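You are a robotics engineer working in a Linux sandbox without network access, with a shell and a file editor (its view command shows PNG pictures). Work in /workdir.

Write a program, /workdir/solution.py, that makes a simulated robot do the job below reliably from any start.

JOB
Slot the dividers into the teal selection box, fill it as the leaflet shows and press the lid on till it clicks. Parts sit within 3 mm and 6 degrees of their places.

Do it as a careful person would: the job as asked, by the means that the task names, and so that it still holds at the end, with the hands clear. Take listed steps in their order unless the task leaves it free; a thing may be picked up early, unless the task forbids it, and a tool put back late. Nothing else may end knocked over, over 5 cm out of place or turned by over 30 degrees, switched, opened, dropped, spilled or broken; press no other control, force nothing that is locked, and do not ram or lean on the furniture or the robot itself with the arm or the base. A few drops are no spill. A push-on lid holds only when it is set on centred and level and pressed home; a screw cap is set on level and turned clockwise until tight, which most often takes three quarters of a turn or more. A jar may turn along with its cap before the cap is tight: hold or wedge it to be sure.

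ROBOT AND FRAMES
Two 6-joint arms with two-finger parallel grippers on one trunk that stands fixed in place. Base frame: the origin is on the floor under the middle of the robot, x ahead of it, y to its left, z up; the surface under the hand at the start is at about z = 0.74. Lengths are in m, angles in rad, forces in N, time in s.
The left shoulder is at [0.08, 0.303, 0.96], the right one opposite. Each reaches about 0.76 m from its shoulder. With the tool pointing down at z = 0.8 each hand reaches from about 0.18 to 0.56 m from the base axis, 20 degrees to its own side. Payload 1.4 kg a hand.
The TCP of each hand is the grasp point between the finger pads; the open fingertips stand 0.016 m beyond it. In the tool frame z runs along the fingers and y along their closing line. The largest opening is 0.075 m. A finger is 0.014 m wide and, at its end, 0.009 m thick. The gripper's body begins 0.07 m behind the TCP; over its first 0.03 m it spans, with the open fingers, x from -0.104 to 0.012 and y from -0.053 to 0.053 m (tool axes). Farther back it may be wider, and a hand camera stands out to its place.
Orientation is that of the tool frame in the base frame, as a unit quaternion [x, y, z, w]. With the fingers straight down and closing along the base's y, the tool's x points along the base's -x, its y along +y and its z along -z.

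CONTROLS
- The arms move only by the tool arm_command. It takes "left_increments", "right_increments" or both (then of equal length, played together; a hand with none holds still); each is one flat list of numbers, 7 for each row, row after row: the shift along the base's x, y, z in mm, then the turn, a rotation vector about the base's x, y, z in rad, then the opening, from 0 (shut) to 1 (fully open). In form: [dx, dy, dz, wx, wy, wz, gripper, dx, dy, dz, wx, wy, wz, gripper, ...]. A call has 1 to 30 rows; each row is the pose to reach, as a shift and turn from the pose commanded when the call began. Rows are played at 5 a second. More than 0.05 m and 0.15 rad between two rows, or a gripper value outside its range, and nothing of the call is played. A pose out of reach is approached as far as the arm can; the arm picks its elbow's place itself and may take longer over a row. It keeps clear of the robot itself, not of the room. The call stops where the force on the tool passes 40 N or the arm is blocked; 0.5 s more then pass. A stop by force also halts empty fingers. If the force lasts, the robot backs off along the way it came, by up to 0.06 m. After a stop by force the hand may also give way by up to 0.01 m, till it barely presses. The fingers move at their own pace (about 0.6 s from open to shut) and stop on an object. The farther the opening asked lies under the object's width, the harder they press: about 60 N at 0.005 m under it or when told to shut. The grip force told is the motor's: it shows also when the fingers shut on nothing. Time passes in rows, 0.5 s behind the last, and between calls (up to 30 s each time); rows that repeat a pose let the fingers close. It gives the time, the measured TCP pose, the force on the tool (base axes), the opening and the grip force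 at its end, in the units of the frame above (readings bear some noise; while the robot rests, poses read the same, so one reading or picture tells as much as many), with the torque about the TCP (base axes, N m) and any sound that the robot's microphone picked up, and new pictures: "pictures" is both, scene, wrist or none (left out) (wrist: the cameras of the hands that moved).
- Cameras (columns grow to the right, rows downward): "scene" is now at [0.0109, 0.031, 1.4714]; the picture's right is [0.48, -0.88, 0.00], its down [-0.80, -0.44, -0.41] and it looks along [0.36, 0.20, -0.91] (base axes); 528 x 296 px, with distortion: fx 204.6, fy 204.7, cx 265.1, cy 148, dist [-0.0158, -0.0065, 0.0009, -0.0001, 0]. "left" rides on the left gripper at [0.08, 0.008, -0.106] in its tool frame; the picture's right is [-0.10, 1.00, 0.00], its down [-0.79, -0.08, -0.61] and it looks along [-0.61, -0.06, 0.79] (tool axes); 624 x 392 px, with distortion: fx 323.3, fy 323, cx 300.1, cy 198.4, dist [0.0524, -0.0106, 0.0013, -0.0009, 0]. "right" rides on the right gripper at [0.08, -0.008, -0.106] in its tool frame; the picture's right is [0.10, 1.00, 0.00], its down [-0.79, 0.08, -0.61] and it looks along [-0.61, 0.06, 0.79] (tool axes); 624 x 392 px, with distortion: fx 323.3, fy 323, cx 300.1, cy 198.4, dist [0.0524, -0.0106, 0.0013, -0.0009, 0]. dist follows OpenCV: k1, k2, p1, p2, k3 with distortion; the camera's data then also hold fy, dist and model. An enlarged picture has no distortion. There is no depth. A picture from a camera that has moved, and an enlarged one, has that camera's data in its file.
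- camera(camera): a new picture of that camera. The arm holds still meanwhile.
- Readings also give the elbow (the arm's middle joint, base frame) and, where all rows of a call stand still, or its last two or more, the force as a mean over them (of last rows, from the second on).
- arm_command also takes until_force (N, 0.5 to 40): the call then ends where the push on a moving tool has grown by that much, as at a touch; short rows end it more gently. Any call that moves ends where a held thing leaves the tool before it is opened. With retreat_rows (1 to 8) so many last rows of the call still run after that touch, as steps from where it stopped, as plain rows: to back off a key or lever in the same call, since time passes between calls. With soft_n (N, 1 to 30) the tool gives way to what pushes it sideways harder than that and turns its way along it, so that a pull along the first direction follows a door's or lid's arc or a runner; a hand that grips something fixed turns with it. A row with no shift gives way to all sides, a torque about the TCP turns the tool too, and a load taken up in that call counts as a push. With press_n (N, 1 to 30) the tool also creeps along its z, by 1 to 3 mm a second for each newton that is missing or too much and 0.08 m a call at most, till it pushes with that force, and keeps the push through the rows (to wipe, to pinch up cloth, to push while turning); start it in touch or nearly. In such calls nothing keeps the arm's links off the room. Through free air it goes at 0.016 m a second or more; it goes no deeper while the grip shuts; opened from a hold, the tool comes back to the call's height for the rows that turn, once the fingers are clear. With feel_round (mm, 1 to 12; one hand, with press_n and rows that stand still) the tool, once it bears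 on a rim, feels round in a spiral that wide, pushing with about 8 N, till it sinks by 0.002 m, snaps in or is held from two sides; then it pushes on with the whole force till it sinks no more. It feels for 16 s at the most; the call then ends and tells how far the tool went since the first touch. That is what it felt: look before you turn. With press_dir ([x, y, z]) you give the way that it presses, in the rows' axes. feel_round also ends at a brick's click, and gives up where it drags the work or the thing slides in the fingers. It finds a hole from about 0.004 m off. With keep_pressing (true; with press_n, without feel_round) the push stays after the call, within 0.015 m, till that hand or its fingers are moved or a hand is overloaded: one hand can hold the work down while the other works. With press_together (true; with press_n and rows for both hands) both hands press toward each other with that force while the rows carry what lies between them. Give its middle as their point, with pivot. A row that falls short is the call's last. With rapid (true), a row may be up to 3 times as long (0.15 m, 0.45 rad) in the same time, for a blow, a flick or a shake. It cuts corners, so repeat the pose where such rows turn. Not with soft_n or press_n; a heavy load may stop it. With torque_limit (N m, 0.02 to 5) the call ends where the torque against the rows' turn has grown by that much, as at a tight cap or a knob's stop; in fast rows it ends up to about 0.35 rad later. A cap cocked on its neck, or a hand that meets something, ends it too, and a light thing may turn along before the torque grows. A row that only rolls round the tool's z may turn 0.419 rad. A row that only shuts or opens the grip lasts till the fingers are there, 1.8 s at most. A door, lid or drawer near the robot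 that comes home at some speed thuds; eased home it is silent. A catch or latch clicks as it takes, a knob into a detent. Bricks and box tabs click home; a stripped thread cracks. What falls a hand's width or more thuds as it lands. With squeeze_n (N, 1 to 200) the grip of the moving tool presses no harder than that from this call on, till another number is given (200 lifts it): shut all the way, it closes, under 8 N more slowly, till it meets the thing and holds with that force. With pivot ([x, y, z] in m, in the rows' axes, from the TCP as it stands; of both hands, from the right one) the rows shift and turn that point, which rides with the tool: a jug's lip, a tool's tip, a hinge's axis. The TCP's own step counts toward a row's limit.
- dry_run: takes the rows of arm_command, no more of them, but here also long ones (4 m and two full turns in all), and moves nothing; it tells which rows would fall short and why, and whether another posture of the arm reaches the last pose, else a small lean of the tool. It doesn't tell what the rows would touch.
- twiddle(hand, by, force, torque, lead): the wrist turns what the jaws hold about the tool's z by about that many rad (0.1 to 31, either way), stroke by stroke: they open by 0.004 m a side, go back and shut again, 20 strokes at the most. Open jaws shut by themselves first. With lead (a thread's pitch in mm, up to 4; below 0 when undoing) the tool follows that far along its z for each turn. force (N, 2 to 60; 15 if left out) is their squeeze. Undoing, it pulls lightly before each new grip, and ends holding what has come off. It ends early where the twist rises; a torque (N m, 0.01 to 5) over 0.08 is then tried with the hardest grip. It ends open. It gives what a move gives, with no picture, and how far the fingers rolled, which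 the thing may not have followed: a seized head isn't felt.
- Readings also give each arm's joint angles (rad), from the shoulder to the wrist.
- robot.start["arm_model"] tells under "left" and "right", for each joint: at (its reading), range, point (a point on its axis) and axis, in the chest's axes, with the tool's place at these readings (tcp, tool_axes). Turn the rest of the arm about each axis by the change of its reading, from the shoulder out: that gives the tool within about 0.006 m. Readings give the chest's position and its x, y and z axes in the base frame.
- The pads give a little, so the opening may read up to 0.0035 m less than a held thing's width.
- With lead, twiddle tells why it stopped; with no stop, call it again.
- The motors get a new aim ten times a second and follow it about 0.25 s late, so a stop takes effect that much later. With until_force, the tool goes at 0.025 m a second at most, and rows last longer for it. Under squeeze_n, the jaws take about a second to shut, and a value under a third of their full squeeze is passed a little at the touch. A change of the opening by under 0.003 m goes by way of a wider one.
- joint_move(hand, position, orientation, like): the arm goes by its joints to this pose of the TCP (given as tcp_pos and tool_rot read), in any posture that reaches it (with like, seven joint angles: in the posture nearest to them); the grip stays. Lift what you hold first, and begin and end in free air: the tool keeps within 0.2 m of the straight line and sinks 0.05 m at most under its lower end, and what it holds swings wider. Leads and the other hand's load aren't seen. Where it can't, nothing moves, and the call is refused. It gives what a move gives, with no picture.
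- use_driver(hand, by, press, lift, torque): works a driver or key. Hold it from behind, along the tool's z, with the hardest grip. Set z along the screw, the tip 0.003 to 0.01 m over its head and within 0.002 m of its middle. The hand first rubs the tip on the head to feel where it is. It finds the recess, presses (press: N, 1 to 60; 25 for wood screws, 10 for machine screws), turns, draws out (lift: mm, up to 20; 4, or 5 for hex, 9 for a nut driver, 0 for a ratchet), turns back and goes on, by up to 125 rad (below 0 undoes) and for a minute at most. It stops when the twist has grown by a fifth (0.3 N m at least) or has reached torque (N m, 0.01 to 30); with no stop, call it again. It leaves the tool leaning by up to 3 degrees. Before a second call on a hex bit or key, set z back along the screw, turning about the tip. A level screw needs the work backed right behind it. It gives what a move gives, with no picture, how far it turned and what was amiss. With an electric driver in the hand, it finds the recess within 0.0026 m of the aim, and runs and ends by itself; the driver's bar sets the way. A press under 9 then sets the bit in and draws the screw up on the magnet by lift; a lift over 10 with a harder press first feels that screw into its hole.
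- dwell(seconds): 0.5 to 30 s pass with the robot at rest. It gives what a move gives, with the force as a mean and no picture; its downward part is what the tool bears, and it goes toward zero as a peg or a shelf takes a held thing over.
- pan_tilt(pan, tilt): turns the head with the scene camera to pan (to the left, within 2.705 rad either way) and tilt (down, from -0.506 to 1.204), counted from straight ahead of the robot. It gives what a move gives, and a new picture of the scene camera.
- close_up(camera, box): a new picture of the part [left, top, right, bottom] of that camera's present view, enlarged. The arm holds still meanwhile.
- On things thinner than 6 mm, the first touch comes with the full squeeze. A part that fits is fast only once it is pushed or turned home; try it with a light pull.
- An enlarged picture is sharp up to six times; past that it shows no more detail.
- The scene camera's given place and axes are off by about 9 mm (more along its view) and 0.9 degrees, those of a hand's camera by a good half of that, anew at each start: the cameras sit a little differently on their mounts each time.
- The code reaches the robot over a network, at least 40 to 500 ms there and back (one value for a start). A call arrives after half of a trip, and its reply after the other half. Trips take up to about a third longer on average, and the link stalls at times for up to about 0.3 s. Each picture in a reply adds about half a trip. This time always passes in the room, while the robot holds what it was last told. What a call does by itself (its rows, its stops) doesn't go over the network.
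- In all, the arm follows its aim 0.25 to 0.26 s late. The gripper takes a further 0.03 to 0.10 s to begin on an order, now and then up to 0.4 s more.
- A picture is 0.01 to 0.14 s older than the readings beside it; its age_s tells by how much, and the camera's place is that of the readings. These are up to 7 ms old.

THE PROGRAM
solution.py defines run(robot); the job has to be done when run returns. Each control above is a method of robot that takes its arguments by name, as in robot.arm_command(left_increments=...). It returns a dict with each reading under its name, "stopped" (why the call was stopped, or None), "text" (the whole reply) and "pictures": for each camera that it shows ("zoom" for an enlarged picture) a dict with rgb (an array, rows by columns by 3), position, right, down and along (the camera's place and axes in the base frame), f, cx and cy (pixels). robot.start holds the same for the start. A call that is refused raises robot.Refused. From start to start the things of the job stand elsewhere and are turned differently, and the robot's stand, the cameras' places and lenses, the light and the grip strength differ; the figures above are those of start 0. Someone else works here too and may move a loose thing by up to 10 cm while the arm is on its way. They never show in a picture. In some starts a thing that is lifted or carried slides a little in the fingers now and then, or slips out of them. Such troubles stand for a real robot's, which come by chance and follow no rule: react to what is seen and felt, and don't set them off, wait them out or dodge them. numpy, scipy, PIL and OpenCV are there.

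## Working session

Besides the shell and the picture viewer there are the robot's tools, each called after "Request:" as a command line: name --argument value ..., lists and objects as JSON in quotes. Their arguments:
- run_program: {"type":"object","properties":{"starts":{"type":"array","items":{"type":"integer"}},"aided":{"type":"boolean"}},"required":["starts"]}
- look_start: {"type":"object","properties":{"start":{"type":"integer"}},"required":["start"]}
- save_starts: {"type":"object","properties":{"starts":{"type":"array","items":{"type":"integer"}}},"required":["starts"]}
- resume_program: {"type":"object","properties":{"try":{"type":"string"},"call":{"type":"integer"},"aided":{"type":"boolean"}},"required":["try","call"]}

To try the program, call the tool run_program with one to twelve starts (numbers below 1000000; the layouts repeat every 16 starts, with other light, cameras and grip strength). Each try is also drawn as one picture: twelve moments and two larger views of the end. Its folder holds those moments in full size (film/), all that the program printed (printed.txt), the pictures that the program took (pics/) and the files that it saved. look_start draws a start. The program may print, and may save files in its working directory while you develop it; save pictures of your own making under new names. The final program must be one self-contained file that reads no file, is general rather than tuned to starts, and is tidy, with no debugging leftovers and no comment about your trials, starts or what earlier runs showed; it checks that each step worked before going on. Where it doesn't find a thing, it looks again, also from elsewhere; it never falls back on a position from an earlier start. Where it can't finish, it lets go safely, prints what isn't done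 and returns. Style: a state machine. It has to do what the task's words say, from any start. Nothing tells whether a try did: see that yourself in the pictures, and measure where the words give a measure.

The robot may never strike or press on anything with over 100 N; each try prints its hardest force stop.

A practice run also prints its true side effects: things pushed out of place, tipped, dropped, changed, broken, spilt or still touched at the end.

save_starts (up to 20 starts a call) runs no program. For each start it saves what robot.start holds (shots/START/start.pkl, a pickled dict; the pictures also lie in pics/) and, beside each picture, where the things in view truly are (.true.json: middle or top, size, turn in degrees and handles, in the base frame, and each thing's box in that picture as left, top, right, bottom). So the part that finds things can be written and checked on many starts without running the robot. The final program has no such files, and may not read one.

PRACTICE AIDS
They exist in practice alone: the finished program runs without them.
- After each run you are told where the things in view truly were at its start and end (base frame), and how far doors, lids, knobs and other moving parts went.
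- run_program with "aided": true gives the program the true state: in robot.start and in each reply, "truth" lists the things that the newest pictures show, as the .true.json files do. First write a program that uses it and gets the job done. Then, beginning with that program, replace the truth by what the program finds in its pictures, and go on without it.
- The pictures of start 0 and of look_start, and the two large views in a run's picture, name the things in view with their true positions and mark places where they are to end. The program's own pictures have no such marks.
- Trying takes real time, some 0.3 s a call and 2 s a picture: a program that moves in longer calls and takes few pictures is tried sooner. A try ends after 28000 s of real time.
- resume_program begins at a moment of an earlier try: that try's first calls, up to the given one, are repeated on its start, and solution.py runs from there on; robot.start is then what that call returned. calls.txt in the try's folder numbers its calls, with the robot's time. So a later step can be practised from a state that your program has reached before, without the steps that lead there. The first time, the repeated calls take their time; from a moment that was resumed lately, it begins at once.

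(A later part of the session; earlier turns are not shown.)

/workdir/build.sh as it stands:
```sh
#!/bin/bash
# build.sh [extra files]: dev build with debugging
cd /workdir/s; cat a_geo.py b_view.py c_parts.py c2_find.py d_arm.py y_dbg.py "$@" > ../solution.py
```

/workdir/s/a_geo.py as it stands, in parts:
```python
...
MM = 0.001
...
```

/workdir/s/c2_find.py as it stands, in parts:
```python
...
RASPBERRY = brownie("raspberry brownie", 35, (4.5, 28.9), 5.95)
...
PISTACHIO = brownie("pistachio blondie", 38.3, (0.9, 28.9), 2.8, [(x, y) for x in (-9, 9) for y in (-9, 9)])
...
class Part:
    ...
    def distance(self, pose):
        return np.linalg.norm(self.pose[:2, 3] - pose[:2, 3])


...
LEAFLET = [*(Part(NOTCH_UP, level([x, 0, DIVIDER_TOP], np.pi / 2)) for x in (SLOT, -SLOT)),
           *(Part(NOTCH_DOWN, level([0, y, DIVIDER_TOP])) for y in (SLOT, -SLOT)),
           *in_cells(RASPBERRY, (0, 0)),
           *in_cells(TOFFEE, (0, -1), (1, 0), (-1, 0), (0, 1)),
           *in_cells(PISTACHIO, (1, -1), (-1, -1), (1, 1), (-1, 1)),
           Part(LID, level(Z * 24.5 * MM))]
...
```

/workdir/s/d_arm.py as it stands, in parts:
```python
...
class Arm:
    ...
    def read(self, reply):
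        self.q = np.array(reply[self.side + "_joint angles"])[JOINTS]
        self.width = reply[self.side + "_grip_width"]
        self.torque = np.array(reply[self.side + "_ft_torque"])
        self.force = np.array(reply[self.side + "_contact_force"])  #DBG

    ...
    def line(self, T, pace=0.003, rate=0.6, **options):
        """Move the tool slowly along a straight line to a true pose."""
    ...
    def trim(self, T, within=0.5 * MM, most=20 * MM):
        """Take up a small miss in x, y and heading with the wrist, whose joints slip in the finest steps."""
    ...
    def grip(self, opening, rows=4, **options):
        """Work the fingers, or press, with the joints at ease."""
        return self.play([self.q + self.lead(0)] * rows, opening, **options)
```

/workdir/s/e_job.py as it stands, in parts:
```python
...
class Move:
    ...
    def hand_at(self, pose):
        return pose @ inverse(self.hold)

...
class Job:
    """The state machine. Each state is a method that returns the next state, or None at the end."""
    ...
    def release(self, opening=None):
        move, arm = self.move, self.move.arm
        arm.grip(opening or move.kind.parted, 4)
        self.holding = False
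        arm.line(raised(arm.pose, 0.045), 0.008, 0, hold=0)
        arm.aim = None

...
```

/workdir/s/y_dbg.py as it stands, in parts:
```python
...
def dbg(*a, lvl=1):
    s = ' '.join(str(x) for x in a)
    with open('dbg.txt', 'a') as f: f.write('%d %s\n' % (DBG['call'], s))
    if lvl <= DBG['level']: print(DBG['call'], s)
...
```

View /tmp/a.png

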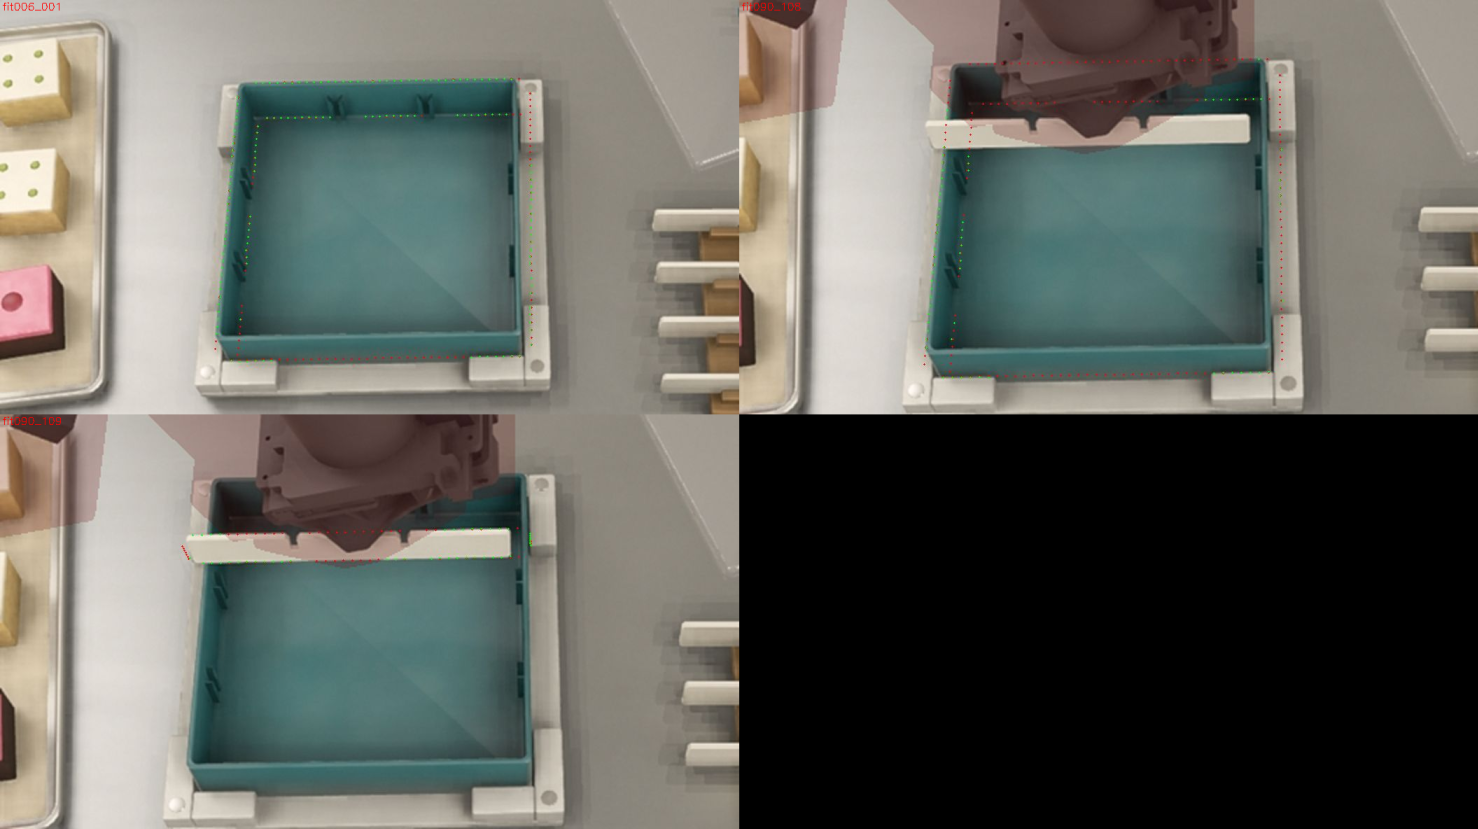

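```bash
cd /workdir && cat w/hv.py; ls runs/035_start53/pics | head -14; ls -d runs/*/ | wc -l; du -sh runs
```

```text
import sys,pickle,json,glob; sys.path.insert(0,'/workdir')
from solution import *
import solution
DBG['draw']=False
def pic(f):
    p=json.load(open(f[:-4]+'.json')); p['rgb']=cv2.imread(f)[...,::-1].copy(); return p
def load(p):
    class R:
        def dwell(s,**k): return pickle.load(open('/workdir/shots/0/start.pkl','rb'))
    return dbg_resume(R(),p)
def survey_views(run):
    j=load(sorted(glob.glob(f'/workdir/runs/{run}/state*.pkl'))[0]); V=[]
    for f in sorted(glob.glob(f'/workdir/runs/{run}/pics/*_zoom.png'))[1:7]:
        v=View(pic(f)); v.pose=j.scene_fix@v.pose; V.append(v)
    return j,V
000_left.json
000_left.png
000_right.json
000_right.png
000_scene.json
000_scene.png
006_scene.json
006_scene.png
007_zoom.json
007_zoom.png
010_left.json
010_left.png
012_left.json
012_left.png
89
3.2G	runs
```

Request:
run_program --starts '[50,52,54]'

```text
start 50: the program ran to its end; ended at 862 s after 442 calls; force stops 0; side effects: sel bite1 broken; sel bite4 broken; picture: runs/037_start50/film.png
truly, at the start (base frame, m): cream divider middle [0.233, -0.203, 0.759], turned -77.0 degrees; cream divider middle [0.266, -0.195, 0.759], turned -77.0 degrees; cream divider middle [0.298, -0.188, 0.759], turned -77.0 degrees; cream divider middle [0.33, -0.18, 0.759], turned -77.0 degrees; raspberry brownie middle [0.301, 0.283, 0.759], turned 165.0 degrees; toffee brownie middle [0.344, 0.434, 0.759], turned -114.0 degrees; toffee brownie middle [0.415, 0.408, 0.759], turned -109.0 degrees; toffee brownie middle [0.487, 0.381, 0.759], turned -112.0 degrees; toffee brownie middle [0.462, 0.315, 0.759], turned -107.0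 degrees; pistachio blondie middle [0.307, 0.356, 0.759], turned -74.0 degrees; pistachio blondie middle [0.396, 0.353, 0.759], turned 171.0 degrees; pistachio blondie middle [0.366, 0.274, 0.759], turned -112.0 degrees; pistachio blondie middle [0.438, 0.248, 0.759], turned -107.0 degrees; clear lid middle [0.463, -0.215, 0.756], turned 5.0 degrees; brownie tray middle [0.391, 0.341, 0.745], turned -110.0 degrees; teal selection box middle [0.34, 0.035, 0.765], turned -90.0 degrees
truly, at the end (base frame, m): cream divider middle [0.312, 0.036, 0.761], turned 90.0 degrees; cream divider middle [0.365, 0.036, 0.761], turned -90.0 degrees; cream divider middle [0.339, 0.009, 0.761], turned 0.0 degrees; cream divider middle [0.339, 0.062, 0.761], turned 0.0 degrees; raspberry brownie middle [0.338, 0.035, 0.765], turned -180.0 degrees; toffee brownie middle [0.345, 0.441, 0.759], turned -117.0 degrees; toffee brownie middle [0.415, 0.408, 0.759], turned -109.0 degrees; toffee brownie middle [0.391, 0.037, 0.765], turned -90.0 degrees; toffee brownie middle [0.339, -0.015, 0.765], turned -90.0 degrees; pistachio blondie middle [0.307, 0.356, 0.759], turned -74.0 degrees; pistachio blondie middle [0.396, 0.353, 0.759], turned 171.0 degrees; pistachio blondie middle [0.366, 0.274, 0.759], turned -112.0 degrees; pistachio blondie middle [0.438, 0.248, 0.759], turned -107.0 degrees; clear lid middle [0.463, -0.215, 0.756], turned 5.0 degrees; pink tip cover middle [0.296, 0.56, 0.761], turned -90.0 degrees; orange tip cover middle [0.359, 0.56, 0.761], turned -90.0 degrees
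Not done: 2 x toffee brownie, 4 x pistachio blondie, 1 x lid

start 52: the program ran to its end; ended at 569 s after 282 calls; force stops 0; side effects: none; picture: runs/037_start52/film.png
truly, at the start (base frame, m): cream divider middle [0.302, -0.12, 0.759], turned -96.0 degrees; cream divider middle [0.334, -0.124, 0.759], turned -96.0 degrees; cream divider middle [0.367, -0.127, 0.759], turned -96.0 degrees; cream divider middle [0.4, -0.13, 0.759], turned -96.0 degrees; raspberry brownie middle [0.385, 0.324, 0.759], turned 85.0 degrees; toffee brownie middle [0.34, 0.46, 0.759], turned 152.0 degrees; toffee brownie middle [0.421, 0.482, 0.759], turned -84.0 degrees; toffee brownie middle [0.507, 0.471, 0.759], turned -86.0 degrees; toffee brownie middle [0.515, 0.4, 0.759], turned -81.0 degrees; pistachio blondie middle [0.363, 0.385, 0.759], turned -88.0 degrees; pistachio blondie middle [0.442, 0.419, 0.759], turned -22.0 degrees; pistachio blondie middle [0.446, 0.322, 0.759], turned -86.0 degrees; pistachio blondie middle [0.522, 0.33, 0.759], turned -81.0 degrees; clear lid middle [0.551, -0.167, 0.756], turned -96.0 degrees; pink tip cover middle [0.346, 0.61, 0.761], turned -90.0 degrees; teal selection box middle [0.39, 0.085, 0.765], turned -90.0 degrees
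truly, at the end (base frame, m): cream divider middle [0.416, 0.085, 0.761], turned -90.0 degrees; cream divider middle [0.363, 0.085, 0.761], turned -90.0 degrees; cream divider middle [0.389, 0.059, 0.761], turned -180.0 degrees; cream divider middle [0.39, 0.112, 0.761], turned -180.0 degrees; raspberry brownie middle [0.383, 0.323, 0.759], turned 85.0 degrees; toffee brownie middle [0.34, 0.46, 0.759], turned 152.0 degrees; toffee brownie middle [0.421, 0.482, 0.759], turned -84.0 degrees; toffee brownie middle [0.507, 0.471, 0.759], turned -86.0 degrees; toffee brownie middle [0.515, 0.4, 0.759], turned -81.0 degrees; pistachio blondie middle [0.363, 0.385, 0.759], turned -88.0 degrees; pistachio blondie middle [0.442, 0.419, 0.759], turned -22.0 degrees; pistachio blondie middle [0.446, 0.322, 0.759], turned -86.0 degrees; pistachio blondie middle [0.522, 0.33, 0.759], turned -81.0 degrees; clear lid middle [0.551, -0.167, 0.756], turned -96.0 degrees; pink tip cover middle [0.346, 0.61, 0.761], turned -90.0 degrees; brownie tray middle [0.439, 0.393, 0.745], turned -84.0 degrees
Not done: 1 x raspberry brownie, 4 x toffee brownie, 4 x pistachio blondie, 1 x lid

start 54: the program ran to its end; ended at 878 s after 369 calls; force stops 0; side effects: none; picture: runs/037_start54/film.png
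truly, at the start (base frame, m): cream divider middle [0.309, -0.319, 0.759], turned -85.0 degrees; cream divider middle [0.341, -0.316, 0.759], turned -85.0 degrees; cream divider middle [0.374, -0.313, 0.759], turned -85.0 degrees; cream divider middle [0.407, -0.31, 0.759], turned -85.0 degrees; raspberry brownie middle [0.374, 0.093, 0.759], turned -65.0 degrees; toffee brownie middle [0.32, 0.225, 0.759], turned -72.0 degrees; toffee brownie middle [0.391, 0.254, 0.759], turned -67.0 degrees; toffee brownie middle [0.461, 0.282, 0.759], turned -70.0 degrees; toffee brownie middle [0.507, 0.221, 0.759], turned 102.0 degrees; pistachio blondie middle [0.347, 0.159, 0.759], turned -72.0 degrees; pistachio blondie middle [0.418, 0.188, 0.759], turned -67.0 degrees; pistachio blondie middle [0.444, 0.122, 0.759], turned -70.0 degrees; pistachio blondie middle [0.515, 0.151, 0.759], turned -65.0 degrees; clear lid middle [0.525, -0.36, 0.756], turned -90.0 degrees; pink tip cover middle [0.346, 0.41, 0.761], turned -90.0 degrees; white screw ring middle [0.346, 0.47, 0.753], turned -90.0 degrees
truly, at the end (base frame, m): cream divider middle [0.364, -0.115, 0.761], turned -90.0 degrees; cream divider middle [0.417, -0.114, 0.761], turned -90.0 degrees; cream divider middle [0.39, -0.141, 0.761], turned 0.0 degrees; cream divider middle [0.39, -0.088, 0.761], turned 0.0 degrees; raspberry brownie middle [0.39, -0.115, 0.765], turned -90.0 degrees; toffee brownie middle [0.391, -0.167, 0.765], turned -90.0 degrees; toffee brownie middle [0.395, 0.254, 0.759], turned -69.0 degrees; toffee brownie middle [0.461, 0.282, 0.759], turned -70.0 degrees; toffee brownie middle [0.478, 0.233, 0.759], turned 102.0 degrees; pistachio blondie middle [0.347, 0.159, 0.759], turned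 -72.0 degrees; pistachio blondie middle [0.418, 0.188, 0.759], turned -67.0 degrees; pistachio blondie middle [0.445, 0.122, 0.759], turned -70.0 degrees; pistachio blondie middle [0.515, 0.151, 0.759], turned -65.0 degrees; clear lid middle [0.525, -0.36, 0.756], turned -90.0 degrees; pink tip cover middle [0.346, 0.41, 0.761], turned -90.0 degrees; white screw ring middle [0.346, 0.47, 0.753], turned -90.0 degrees
Not done: 3 x toffee brownie, 4 x pistachio blondie, 1 x lid
```

```bash
cd /workdir && for s in 50 52 54; do echo "== $s"; grep " G 3\|G sq\|== [4-9]\|BACK\|RECOV\|HALT\|grasp off" runs/037_start$s/dbg.txt | awk '/== 4/{p=1} p' | tr -s ' ' | cut -c1-90 | head -48; done
```

```text
== 50
170 == 4 raspberry brownie left [308.4 267.2 772.7] yaw -106>-90 pitch 0.0
176 G squeeze 200
179 G 35.0: w 35.5 f 2.3
179 grasp off [-0.1 0. 0.2 0. -2.4 -0. ] width 35.5 2.3
181 G 35.0: w 35.5 f 2.4
183 G 35.0: w 35.5 f 2.3
184 G 35.0: w 35.5 f 2.6
186 G 35.0: w 35.5 f 2.6
188 G 35.0: w 35.5 f 2.3
189 G 35.0: w 35.5 f 2.2
190 G 35.0: w 35.5 f 2.1
191 G 35.0: w 35.5 f 2.5
193 G 35.0: w 35.5 f 2.6
194 G 35.0: w 35.5 f 2.9
200 == 5 toffee brownie left [468.4 298.8 773.3] yaw -107>-90 pitch 0.0
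204 G squeeze 40
208 G 35.0: w 34.9 f 2.7
208 HALTED in grasp stopped in row 6 (left hand): the held thing left the tool; the comman
208 RECOVER 34.9 [470.2 303. 783. ]
223 == 5 toffee brownie left [469. 298.6 773.1] yaw -107>-90 pitch 0.0
227 G squeeze 40
231 G 35.0: w 38.0 f 0.1
231 HALTED in grasp stopped in row 6 (left hand): the held thing left the tool; the comman
231 RECOVER 38.0 [469.7 302.9 781.2]
246 == 5 toffee brownie left [469.1 298.6 773. ] yaw -107>-90 pitch 0.0
250 G squeeze 40
253 G 35.0: w 35.5 f 2.1
253 grasp off [ 0.4 0. 0.4 0. 1. -0. ] width 35.5 2.1
255 G 35.0: w 35.0 f 3.2
255 HALTED in grasp stopped in row 1 (left hand): the held thing left the tool; the comman
255 RECOVER 35.0 [471.2 302.9 781. ]
259 G 35.0: w 35.0 f 2.3
259 PUT BACK
260 G 35.0: w 35.0 f 2.6
261 G 35.0: w 35.0 f 3.2
262 G 35.0: w 35.0 f 2.3
264 == 5 toffee brownie left [468.7 302.3 773. ] yaw -108>-90 pitch 0.0
269 G squeeze 40
273 G 35.0: w 35.1 f 0.9
273 grasp off [ 0.7 0. -0.4 -0. 0.1 0. ] width 35.1 0.9
275 G 35.0: w 35.1 f 0.2
277 G 35.0: w 35.1 f 0.0
278 G 35.0: w 35.1 f 0.0
279 RECOVER 35.1 [350.7 -28.3 833.2]
282 G 35.0: w 35.1 f 0.1
284 G 35.0: w 35.1 f 0.0
285 G 35.0: w 35.1 f 0.0
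286 RECOVER 35.1 [348.1 -50.7 843.6]
== 52
147 == 4 raspberry brownie left [391.4 331.9 773.1] yaw -5>0 pitch 0.0
153 G squeeze 200
158 G 35.0: w 38.1 f 0.0
158 HALTED in grasp stopped in row 4 (left hand): the held thing left the tool; the comman
158 RECOVER 38.1 [387.3 331.3 781.3]
173 == 4 raspberry brownie left [391.3 330.5 773.1] yaw -95>-90 pitch 0.0
177 G squeeze 200
180 G 35.0: w 37.9 f 0.1
180 HALTED in grasp stopped in row 4 (left hand): the held thing left the tool; the comman
180 RECOVER 37.900000000000006 [388. 332.2 781.7]
195 == 4 raspberry brownie left [390.7 330.7 773.1] yaw -95>-90 pitch 0.0
199 G squeeze 200
202 G 35.0: w 34.7 f 3.0
202 HALTED in grasp stopped in row 4 (left hand): the held thing left the tool; the comman
202 RECOVER 34.7 [388. 333.9 782.2]
217 == 4 raspberry brownie left [390.5 330.8 773.1] yaw -95>-90 pitch 0.0
221 G squeeze 200
225 G 35.0: w 35.2 f 2.7
225 HALTED in grasp stopped in row 4 (left hand): the held thing left the tool; the comman
225 RECOVER 35.2 [388.2 332.4 781.4]
240 == 4 raspberry brownie left [390.9 330.7 773.1] yaw -95>-90 pitch 0.0
244 G squeeze 200
249 G 35.0: w 38.6 f 0.0
249 grasp off [-1.9 0. 0.2 -0. 8.7 0. ] width 38.6 0.0
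251 G 35.0: w 35.1 f 0.1
253 G 35.0: w 35.1 f 0.0
254 G 35.0: w 35.1 f 0.0
255 RECOVER 35.1 [397.5 76.8 842.6]
258 G 35.0: w 35.1 f 0.0
260 G 35.0: w 35.1 f 0.1
261 G 35.0: w 35.1 f 0.0
262 RECOVER 35.1 [396.6 68.7 858.3]
264 PUT BACK
265 G 35.0: w 35.1 f 0.1
266 G 35.0: w 35.1 f 0.0
267 G 35.0: w 35.1 f 0.1
269 == 4 raspberry brownie left [387.3 330.4 773.7] yaw -5>0 pitch 0.0
274 G squeeze 200
278 G 35.0: w 37.7 f 0.0
278 HALTED in grasp stopped in row 4 (left hand): the held thing left the tool; the comman
== 54
156 == 4 raspberry brownie right [362.8 89.8 773.2] yaw -65>-90 pitch 0.0
160 G squeeze 200
163 G 35.0: w 35.3 f 2.1
163 grasp off [-0.1 -0. -0.6 -0. -4.4 0. ] width 35.3 2.1
165 G 35.0: w 35.3 f 2.5
167 G 35.0: w 35.3 f 1.9
168 G 35.0: w 35.3 f 2.3
170 G 35.0: w 35.3 f 2.2
172 G 35.0: w 35.5 f 2.3
178 == 5 toffee brownie left [494.4 217.3 773.2] yaw -79>-90 pitch 0.6
184 G squeeze 40
189 G 35.0: w 34.8 f 3.1
189 HALTED in grasp stopped in row 6 (left hand): the held thing left the tool; the comman
189 RECOVER 34.8 [493.5 226.9 777.4]
204 == 5 toffee brownie right [ 313.7 -282.7 773.6] yaw 95>90 pitch 0.0
206 == 5 toffee brownie left [492.9 217. 773.3] yaw -79>-90 pitch 0.6
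212 BACK OFF
214 == 5 toffee brownie left [308.5 220.8 773.6] yaw -72>-90 pitch 0.6
219 G squeeze 40
224 G 35.0: w 35.6 f 2.1
224 grasp off [-0.7 0. 1.3 0. -1.1 -0. ] width 35.6 2.1
226 G 35.0: w 35.6 f 2.3
228 G 35.0: w 35.6 f 3.0
229 G 35.0: w 35.6 f 2.7
231 G 35.0: w 35.6 f 2.3
232 G 35.0: w 35.6 f 2.1
233 G 35.0: w 35.6 f 2.5
235 G 35.0: w 35.6 f 2.8
237 G 35.0: w 35.6 f 2.6
238 G 35.0: w 35.6 f 2.4
240 G 35.0: w 35.6 f 2.5
246 == 6 toffee brownie left [379.4 251.1 771.8] yaw 23>0 pitch 0.6
250 G squeeze 200
256 G 35.0: w 35.6 f 2.2
256 grasp off [-0.6 -0. -0.1 -0. 1.1 0. ] width 35.6 2.2
258 G 35.0: w 34.9 f 0.0
258 HALTED in grasp stopped in row 9 (left hand): the held thing left the tool; the comman
258 RECOVER 34.9 [370.5 249.5 832.3]
262 G 35.0: w 34.9 f 0.0
263 RECOVER 34.9 [372.1 249.3 855.5]
266 RECOVER 34.9 [372.1 249.3 855.5]
268 PUT BACK
269 G 35.0: w 34.9 f 0.1
270 G 35.0: w 34.9 f 0.0
271 G 35.0: w 35.0 f 0.5
273 == 6 toffee brownie left [378.2 252.5 772.3] yaw 23>0 pitch 0.6
278 G squeeze 200
281 G 35.0: w 38.0 f 0.3
```

```bash
cd /workdir && cat > s/x14.py <<'E'

del LEAFLET[:4]
def grasp(self):
    move, arm, kind = self.move, self.move.arm, self.move.kind
    for _ in range(3):
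        arm.line(move.hand_at(move.pick), 0.004)
        if abs((move.held - move.pick)[2, 3]) < 2 * MM: break
    arm.trim(move.hand_at(move.pick), 0.9 * MM)
    arm.grip(kind.wide, 2, squeeze_n=200)
    side = arm.side
    t = [self.robot.last['clock']]
    def call(rows, **k):
        r = self.robot.arm_command(**{side + '_increments': [float(v) for row in rows for v in (0, 0, row[0], 0, 0, 0, row[1] / 75)]}, pictures='none', **k)
        s = '%.1fs w%.1f f%.1f%s' % (r['clock'] - t[0], r[side + '_grip_width'] * 1000, r[side + '_finger_force'], ' STOP ' + r['stopped'][11:40] if r['stopped'] else '')
        t[0] = r['clock']
        return s
    c = kind.shut * 1000
    for name, rows, k in [('1row', [(0, c)], {}), ('4rows', [(0, c)] * 4, {}), ('8rows', [(0, c)] * 8, {}), ('2stage', [(0, 44), (0, c)], {}), ('sq40', [(0, c)], dict(squeeze_n=40)), ('sq5', [(0, c)], dict(squeeze_n=5))]:
        for rep in range(3):
            out = [call(rows, **({'squeeze_n': 200} | k)), call([(0, c)] * 3), call([(0.5, c), (1, c), (0.5, c), (0, c)]), call([(0, 55)])]
            dbg('X', kind.name[:5], name, ' | '.join(out))
    arm.aim = None; arm.read(self.robot.last)
    self.release(kind.wide)
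    self.placed[move.goal] = move
    if kind is RASPBERRY:
        for p in LEAFLET[1:5]: self.placed[p] = move
        return self.choose
    return self.finish
Job.grasp = grasp
E
./build.sh e_job.py x14.py
```

```text
(no output)
```

Request:
run_program --starts '[52]'

```text
start 52: the program ran to its end; ended at 342 s after 210 calls; force stops 0; side effects: sel bite0 broken; sel bite7 broken; picture: runs/038_start52/film.png
truly, at the start (base frame, m): cream divider middle [0.302, -0.12, 0.759], turned -96.0 degrees; cream divider middle [0.334, -0.124, 0.759], turned -96.0 degrees; cream divider middle [0.367, -0.127, 0.759], turned -96.0 degrees; cream divider middle [0.4, -0.13, 0.759], turned -96.0 degrees; raspberry brownie middle [0.385, 0.324, 0.759], turned 85.0 degrees; toffee brownie middle [0.34, 0.46, 0.759], turned 152.0 degrees; toffee brownie middle [0.421, 0.482, 0.759], turned -84.0 degrees; toffee brownie middle [0.507, 0.471, 0.759], turned -86.0 degrees; toffee brownie middle [0.515, 0.4, 0.759], turned -81.0 degrees; pistachio blondie middle [0.363, 0.385, 0.759], turned -88.0 degrees; pistachio blondie middle [0.442, 0.419, 0.759], turned -22.0 degrees; pistachio blondie middle [0.446, 0.322, 0.759], turned -86.0 degrees; pistachio blondie middle [0.522, 0.33, 0.759], turned -81.0 degrees; clear lid middle [0.551, -0.167, 0.756], turned -96.0 degrees; pink tip cover middle [0.346, 0.61, 0.761], turned -90.0 degrees; teal selection box middle [0.39, 0.085, 0.765], turned -90.0 degrees
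truly, at the end (base frame, m): cream divider middle [0.302, -0.12, 0.759], turned -96.0 degrees; cream divider middle [0.334, -0.124, 0.759], turned -96.0 degrees; cream divider middle [0.367, -0.127, 0.759], turned -96.0 degrees; cream divider middle [0.4, -0.13, 0.759], turned -96.0 degrees; raspberry brownie middle [0.386, 0.324, 0.759], turned 85.0 degrees; toffee brownie middle [0.34, 0.46, 0.759], turned 152.0 degrees; toffee brownie middle [0.421, 0.482, 0.759], turned -84.0 degrees; toffee brownie middle [0.507, 0.471, 0.759], turned -86.0 degrees; toffee brownie middle [0.515, 0.4, 0.759], turned -81.0 degrees; pistachio blondie middle [0.363, 0.385, 0.759], turned -88.0 degrees; pistachio blondie middle [0.442, 0.419, 0.759], turned -22.0 degrees; pistachio blondie middle [0.447, 0.32, 0.759], turned -87.0 degrees; pistachio blondie middle [0.522, 0.33, 0.759], turned -81.0 degrees; clear lid middle [0.551, -0.167, 0.756], turned -96.0 degrees; pink tip cover middle [0.346, 0.61, 0.761], turned -90.0 degrees; brownie tray middle [0.439, 0.393, 0.745], turned -84.0 degrees
The box is filled and its lid is on.
```

```bash
cd /workdir && grep " X " runs/038_start52/dbg.txt; tail -3 runs/038_start52/dbg.txt
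```

```text
52 X raspb 1row 1.3s w38.0 f0.2 STOP row 1 (left hand): the held t | 1.0s w38.2 f0.0 STOP row 2 (left hand): the held t | 1.0s w38.5 f0.1 STOP row 2 (left hand): the held t | 1.1s w54.6 f0.0
56 X raspb 1row 1.4s w35.2 f3.0 STOP row 1 (left hand): the held t | 1.2s w35.2 f2.7 | 1.4s w35.2 f2.3 | 1.1s w55.1 f0.0
60 X raspb 1row 1.3s w34.0 f4.1 STOP row 1 (left hand): the held t | 1.3s w34.1 f3.7 | 1.4s w35.3 f2.5 | 1.1s w55.2 f0.0
64 X raspb 4rows 1.3s w38.4 f0.1 STOP row 2 (left hand): the held t | 1.1s w38.3 f0.2 STOP row 2 (left hand): the held t | 1.9s w33.9 f3.8 | 1.1s w55.4 f0.0
68 X raspb 4rows 1.4s w37.7 f0.1 STOP row 2 (left hand): the held t | 1.8s w34.1 f3.8 | 1.5s w35.3 f1.8 | 1.0s w55.4 f0.1
72 X raspb 4rows 1.4s w38.6 f0.0 STOP row 2 (left hand): the held t | 0.9s w37.7 f0.0 STOP row 2 (left hand): the held t | 1.0s w38.1 f0.4 STOP row 2 (left hand): the held t | 1.1s w55.2 f0.0
76 X raspb 8rows 3.2s w33.9 f4.1 | 1.3s w35.0 f2.5 | 1.4s w35.0 f2.5 | 1.1s w54.9 f0.0
80 X raspb 8rows 3.1s w34.9 f3.0 | 1.0s w34.8 f3.0 STOP row 1 (left hand): the held t | 1.5s w34.8 f3.1 | 1.0s w54.9 f0.1
84 X raspb 8rows 1.4s w35.0 f3.0 STOP row 3 (left hand): the held t | 1.3s w35.0 f2.5 | 1.5s w35.0 f2.0 | 1.1s w55.0 f0.2
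88 X raspb 2stage 1.7s w37.9 f1.2 STOP row 2 (left hand): the held t | 1.7s w34.7 f0.1 | 1.5s w34.7 f0.2 | 1.0s w54.9 f0.1
92 X raspb 2stage 1.1s w35.3 f0.1 | 1.2s w35.3 f0.1 | 1.5s w35.3 f0.0 | 1.0s w55.0 f0.0
96 X raspb 2stage 1.1s w35.5 f0.0 | 1.2s w35.5 f0.0 | 1.5s w35.5 f0.1 | 1.0s w55.2 f0.1
100 X raspb sq40 1.3s w35.5 f0.0 | 1.3s w35.5 f0.1 | 1.4s w35.5 f0.1 | 1.1s w55.2 f0.1
104 X raspb sq40 1.2s w34.8 f0.2 | 1.4s w34.8 f0.7 | 1.4s w34.8 f0.7 | 1.1s w54.6 f0.1
108 X raspb sq40 1.3s w34.8 f0.6 | 1.2s w34.8 f0.1 | 1.5s w34.8 f0.3 | 1.1s w54.6 f0.1
112 X raspb sq5 1.8s w33.8 f0.9 | 1.3s w35.3 f0.0 | 1.5s w35.3 f0.1 | 1.0s w54.9 f0.0
116 X raspb sq5 1.9s w34.3 f0.6 | 1.3s w35.3 f0.0 | 1.4s w35.3 f0.1 | 1.1s w54.8 f0.1
120 X raspb sq5 2.7s w33.9 f1.4 | 1.3s w34.6 f0.2 | 1.4s w34.6 f0.1 | 1.1s w54.7 f0.0
136 X pista 1row 1.4s w40.9 f0.2 STOP row 1 (left hand): the held t | 1.2s w38.7 f4.4 | 1.5s w38.7 f4.0 | 1.2s w54.6 f0.0
140 X pista 1row 1.4s w41.5 f0.0 STOP row 1 (left hand): the held t | 1.7s w38.6 f3.6 | 1.6s w38.6 f3.8 | 1.0s w54.7 f0.1
144 X pista 1row 1.4s w41.3 f0.0 STOP row 1 (left hand): the held t | 1.3s w38.6 f4.5 | 1.5s w38.6 f3.8 | 1.1s w54.5 f0.1
148 X pista 4rows 1.4s w39.0 f1.8 STOP row 2 (left hand): the held t | 0.9s w38.9 f3.4 STOP row 2 (left hand): the held t | 1.4s w38.9 f3.4 | 1.1s w54.7 f0.0
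152 X pista 4rows 1.4s w41.0 f0.0 STOP row 2 (left hand): the held t | 1.7s w38.8 f3.8 | 1.5s w38.8 f4.0 | 1.0s w54.7 f0.1
156 X pista 4rows 1.3s w41.1 f0.0 STOP row 3 (left hand): the held t | 1.2s w38.7 f3.6 | 1.5s w38.7 f3.5 | 1.1s w54.9 f0.1
160 X pista 8rows 1.4s w41.2 f0.0 STOP row 2 (left hand): the held t | 1.2s w38.6 f4.1 | 1.5s w38.6 f3.9 | 1.1s w54.7 f0.1
164 X pista 8rows 1.3s w40.6 f0.1 STOP row 2 (left hand): the held t | 1.3s w38.1 f6.7 | 1.9s w38.6 f0.1 | 1.1s w55.5 f0.1
168 X pista 8rows 2.5s w38.6 f0.0 | 1.2s w38.6 f0.1 | 1.5s w38.6 f0.0 | 1.1s w55.6 f0.1
172 X pista 2stage 1.0s w38.3 f0.1 | 1.3s w38.3 f0.0 | 1.4s w38.3 f0.1 | 1.1s w55.2 f0.0
176 X pista 2stage 1.3s w38.0 f0.2 | 1.2s w38.0 f0.0 | 1.5s w38.0 f0.1 | 1.1s w54.9 f0.0
180 X pista 2stage 1.2s w38.1 f0.1 | 1.3s w38.1 f0.1 | 1.5s w38.1 f0.0 | 1.1s w55.1 f0.1
184 X pista sq40 1.2s w38.6 f0.0 | 1.3s w38.6 f0.1 | 1.5s w38.6 f0.1 | 1.0s w54.5 f0.1
188 X pista sq40 1.3s w38.4 f0.1 | 1.2s w38.4 f0.1 | 1.5s w38.4 f0.0 | 1.1s w55.1 f0.1
192 X pista sq40 1.0s w38.5 f0.1 | 1.3s w38.5 f0.1 | 1.5s w38.5 f0.0 | 1.0s w55.3 f0.0
196 X pista sq5 1.9s w38.2 f0.1 | 1.2s w38.2 f0.0 | 1.4s w38.2 f0.0 | 1.1s w55.4 f0.1
200 X pista sq5 1.7s w37.7 f0.1 | 1.2s w37.7 f0.0 | 1.5s w37.7 f0.0 | 1.1s w54.5 f0.0
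204 X pista sq5 1.6s w38.6 f0.1 | 1.3s w38.6 f0.1 | 1.5s w38.6 f0.1 | 1.0s w54.7 f0.1
207 -- finish
209 follow left [ 0.1  9.5  1.4 -9.8  0.   0.1] leads [[-9, -24, -19, -23, -15, -14], [5, 22, 15, 21, 17, 13]]
210 follow left [ 2.9 -8.7  1.7 -9.4  4.9  3.7] leads [[-10, -22, -20, -23, -17, -15], [5, 22, 15, 23, 17, 13]]
```

```bash
cd /workdir && cat > s/x14.py <<'E'

del LEAFLET[:4]; del LEAFLET[-1]
SETS = [(1, 0), (1.5, 0), (2.5, 0), (1, 1), (2.5, 1)]
def grasp(self):
    move, arm, kind = self.move, self.move.arm, self.move.kind
    for _ in range(3):
        arm.line(move.hand_at(move.pick), 0.004)
        if abs((move.held - move.pick)[2, 3]) < 2 * MM: break
    arm.trim(move.hand_at(move.pick), 0.9 * MM)
    arm.grip(kind.wide, 2)
    side = arm.side
    t = [self.robot.last['clock']]
    def call(rows, **k):
        r = self.robot.arm_command(**{side + '_increments': [float(v) for row in rows for v in (0, 0, row[0], 0, 0, 0, row[1] / 75)]}, pictures='none', **k)
        s = '%.1fs %.1f/%.1f%s' % (r['clock'] - t[0], r[side + '_grip_width'] * 1000, r[side + '_finger_force'], ' STOP' if r['stopped'] else '')
        t[0] = r['clock']
        return s, r[side + '_grip_width'] * 1000, r[side + '_finger_force']
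    sq, floor = SETS[(len(self.placed) + int(self.robot.start['left_tcp_pos'][0] * 1e4)) % 5]
    c = floor * (34.5 if kind is PISTACHIO else 30.5)
    for rep in range(14):
        out = [call([(0, c)], squeeze_n=sq), call([(0, c)] * 3), call([(0.5, c), (1, c), (1, c), (0.5, c), (0, c), (0, c)])]
        call([(0, 55)])
        dbg('X', kind.name[:1], sq, c, ' | '.join(o[0] for o in out))
        if out[-1][1] < (36 if kind is PISTACHIO else 30.5): break
    arm.aim = None; arm.read(self.robot.last)
    self.release(kind.wide)
    self.placed[move.goal] = move; self.audited.add(move.goal); self.loose.remove(move.part); self.tries.clear()
    self.placed[move.goal].done = move.part
    return self.choose
Job.grasp = grasp
_stock = Job.take_stock
def take_stock(self, *a):
    _stock(self, *a)
    self.loose = [p for p in self.loose if all(p.distance(m.done.pose) > 0.02 for m in self.placed.values())]
Job.take_stock = take_stock
E
./build.sh e_job.py x14.py
```

```text
(no output)
```

Request:
run_program --starts '[50,52,49,55]'

```text
start 50: the program ran to its end; ended at 1084 s after 653 calls; force stops 0; side effects: none; picture: runs/039_start50/film.png
truly, at the start (base frame, m): cream divider middle [0.233, -0.203, 0.759], turned -77.0 degrees; cream divider middle [0.266, -0.195, 0.759], turned -77.0 degrees; cream divider middle [0.298, -0.188, 0.759], turned -77.0 degrees; cream divider middle [0.33, -0.18, 0.759], turned -77.0 degrees; raspberry brownie middle [0.301, 0.283, 0.759], turned 165.0 degrees; toffee brownie middle [0.344, 0.434, 0.759], turned -114.0 degrees; toffee brownie middle [0.415, 0.408, 0.759], turned -109.0 degrees; toffee brownie middle [0.487, 0.381, 0.759], turned -112.0 degrees; toffee brownie middle [0.462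, 0.315, 0.759], turned -107.0 degrees; pistachio blondie middle [0.307, 0.356, 0.759], turned -74.0 degrees; pistachio blondie middle [0.396, 0.353, 0.759], turned 171.0 degrees; pistachio blondie middle [0.366, 0.274, 0.759], turned -112.0 degrees; pistachio blondie middle [0.438, 0.248, 0.759], turned -107.0 degrees; clear lid middle [0.463, -0.215, 0.756], turned 5.0 degrees; brownie tray middle [0.391, 0.341, 0.745], turned -110.0 degrees; teal selection box middle [0.34, 0.035, 0.765], turned -90.0 degrees
truly, at the end (base frame, m): cream divider middle [0.233, -0.203, 0.759], turned -77.0 degrees; cream divider middle [0.266, -0.195, 0.759], turned -77.0 degrees; cream divider middle [0.298, -0.188, 0.759], turned -77.0 degrees; cream divider middle [0.33, -0.18, 0.759], turned -77.0 degrees; raspberry brownie middle [0.302, 0.282, 0.759], turned 165.0 degrees; toffee brownie middle [0.346, 0.436, 0.759], turned -114.0 degrees; toffee brownie middle [0.416, 0.408, 0.759], turned -109.0 degrees; toffee brownie middle [0.46, 0.369, 0.759], turned -113.0 degrees; toffee brownie middle [0.462, 0.31, 0.759], turned -100.0 degrees; pistachio blondie middle [0.308, 0.357, 0.759], turned -74.0 degrees; pistachio blondie middle [0.398, 0.353, 0.759], turned 171.0 degrees; pistachio blondie middle [0.369, 0.273, 0.759], turned -113.0 degrees; pistachio blondie middle [0.439, 0.247, 0.759], turned -107.0 degrees; clear lid middle [0.463, -0.215, 0.756], turned 5.0 degrees; pink tip cover middle [0.296, 0.56, 0.761], turned -90.0 degrees; orange tip cover middle [0.359, 0.56, 0.761], turned -90.0 degrees
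The box is filled and its lid is on.

start 52: the program ran to its end; ended at 1078 s after 636 calls; force stops 0; side effects: sel bite2 broken; picture: runs/039_start52/film.png
truly, at the start (base frame, m): cream divider middle [0.302, -0.12, 0.759], turned -96.0 degrees; cream divider middle [0.334, -0.124, 0.759], turned -96.0 degrees; cream divider middle [0.367, -0.127, 0.759], turned -96.0 degrees; cream divider middle [0.4, -0.13, 0.759], turned -96.0 degrees; raspberry brownie middle [0.385, 0.324, 0.759], turned 85.0 degrees; toffee brownie middle [0.34, 0.46, 0.759], turned 152.0 degrees; toffee brownie middle [0.421, 0.482, 0.759], turned -84.0 degrees; toffee brownie middle [0.507, 0.471, 0.759], turned -86.0 degrees; toffee brownie middle [0.515, 0.4, 0.759], turned -81.0 degrees; pistachio blondie middle [0.363, 0.385, 0.759], turned -88.0 degrees; pistachio blondie middle [0.442, 0.419, 0.759], turned -22.0 degrees; pistachio blondie middle [0.446, 0.322, 0.759], turned -86.0 degrees; pistachio blondie middle [0.522, 0.33, 0.759], turned -81.0 degrees; clear lid middle [0.551, -0.167, 0.756], turned -96.0 degrees; pink tip cover middle [0.346, 0.61, 0.761], turned -90.0 degrees; teal selection box middle [0.39, 0.085, 0.765], turned -90.0 degrees
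truly, at the end (base frame, m): cream divider middle [0.302, -0.12, 0.759], turned -96.0 degrees; cream divider middle [0.334, -0.124, 0.759], turned -96.0 degrees; cream divider middle [0.367, -0.127, 0.759], turned -96.0 degrees; cream divider middle [0.4, -0.13, 0.759], turned -96.0 degrees; raspberry brownie middle [0.386, 0.323, 0.759], turned 85.0 degrees; toffee brownie middle [0.341, 0.461, 0.759], turned 152.0 degrees; toffee brownie middle [0.423, 0.482, 0.759], turned -84.0 degrees; toffee brownie middle [0.51, 0.472, 0.759], turned -86.0 degrees; toffee brownie middle [0.516, 0.401, 0.759], turned -81.0 degrees; pistachio blondie middle [0.365, 0.386, 0.759], turned -88.0 degrees; pistachio blondie middle [0.445, 0.419, 0.759], turned -22.0 degrees; pistachio blondie middle [0.447, 0.321, 0.759], turned -86.0 degrees; pistachio blondie middle [0.524, 0.33, 0.759], turned -81.0 degrees; clear lid middle [0.551, -0.167, 0.756], turned -96.0 degrees; pink tip cover middle [0.346, 0.61, 0.761], turned -90.0 degrees; brownie tray middle [0.439, 0.393, 0.745], turned -84.0 degrees
The box is filled and its lid is on.

start 49: the program ran to its end; ended at 1117 s after 642 calls; force stops 0; side effects: none; picture: runs/039_start49/film.png
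truly, at the start (base frame, m): cream divider middle [0.285, -0.28, 0.759], turned -89.0 degrees; cream divider middle [0.318, -0.279, 0.759], turned -89.0 degrees; cream divider middle [0.351, -0.279, 0.759], turned -89.0 degrees; cream divider middle [0.384, -0.278, 0.759], turned -89.0 degrees; raspberry brownie middle [0.369, 0.183, 0.759], turned -102.0 degrees; toffee brownie middle [0.407, 0.32, 0.759], turned -109.0 degrees; toffee brownie middle [0.474, 0.29, 0.759], turned -138.0 degrees; toffee brownie middle [0.553, 0.28, 0.759], turned -107.0 degrees; toffee brownie middle [0.535, 0.212, 0.759], turned -102.0 degrees; pistachio blondie middle [0.388, 0.252, 0.759], turned -109.0 degrees; pistachio blondie middle [0.461, 0.232, 0.759], turned -104.0 degrees; pistachio blondie middle [0.443, 0.163, 0.759], turned -107.0 degrees; pistachio blondie middle [0.516, 0.143, 0.759], turned -102.0 degrees; clear lid middle [0.52, -0.245, 0.756], turned -165.0 degrees; pink tip cover middle [0.346, 0.51, 0.761], turned -90.0 degrees; white screw ring middle [0.346, 0.57, 0.753], turned -90.0 degrees
truly, at the end (base frame, m): cream divider middle [0.285, -0.28, 0.759], turned -89.0 degrees; cream divider middle [0.318, -0.279, 0.759], turned -89.0 degrees; cream divider middle [0.351, -0.279, 0.759], turned -89.0 degrees; cream divider middle [0.384, -0.278, 0.759], turned -89.0 degrees; raspberry brownie middle [0.37, 0.183, 0.759], turned -102.0 degrees; toffee brownie middle [0.407, 0.319, 0.759], turned -109.0 degrees; toffee brownie middle [0.476, 0.288, 0.759], turned -138.0 degrees; toffee brownie middle [0.556, 0.279, 0.759], turned -107.0 degrees; toffee brownie middle [0.535, 0.21, 0.759], turned -103.0 degrees; pistachio blondie middle [0.389, 0.252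, 0.759], turned -110.0 degrees; pistachio blondie middle [0.461, 0.231, 0.759], turned -105.0 degrees; pistachio blondie middle [0.445, 0.161, 0.759], turned -108.0 degrees; pistachio blondie middle [0.517, 0.142, 0.759], turned -103.0 degrees; clear lid middle [0.52, -0.245, 0.756], turned -165.0 degrees; pink tip cover middle [0.346, 0.51, 0.761], turned -90.0 degrees; orange tip cover middle [0.409, 0.51, 0.761], turned -90.0 degrees
The box is filled and its lid is on.

start 55: the program ran to its end; ended at 1015 s after 623 calls; force stops 0; side effects: sel bite4 broken; picture: runs/039_start55/film.png
truly, at the start (base frame, m): 
truly, at the end (base frame, m): 
The box is filled and its lid is on.
```

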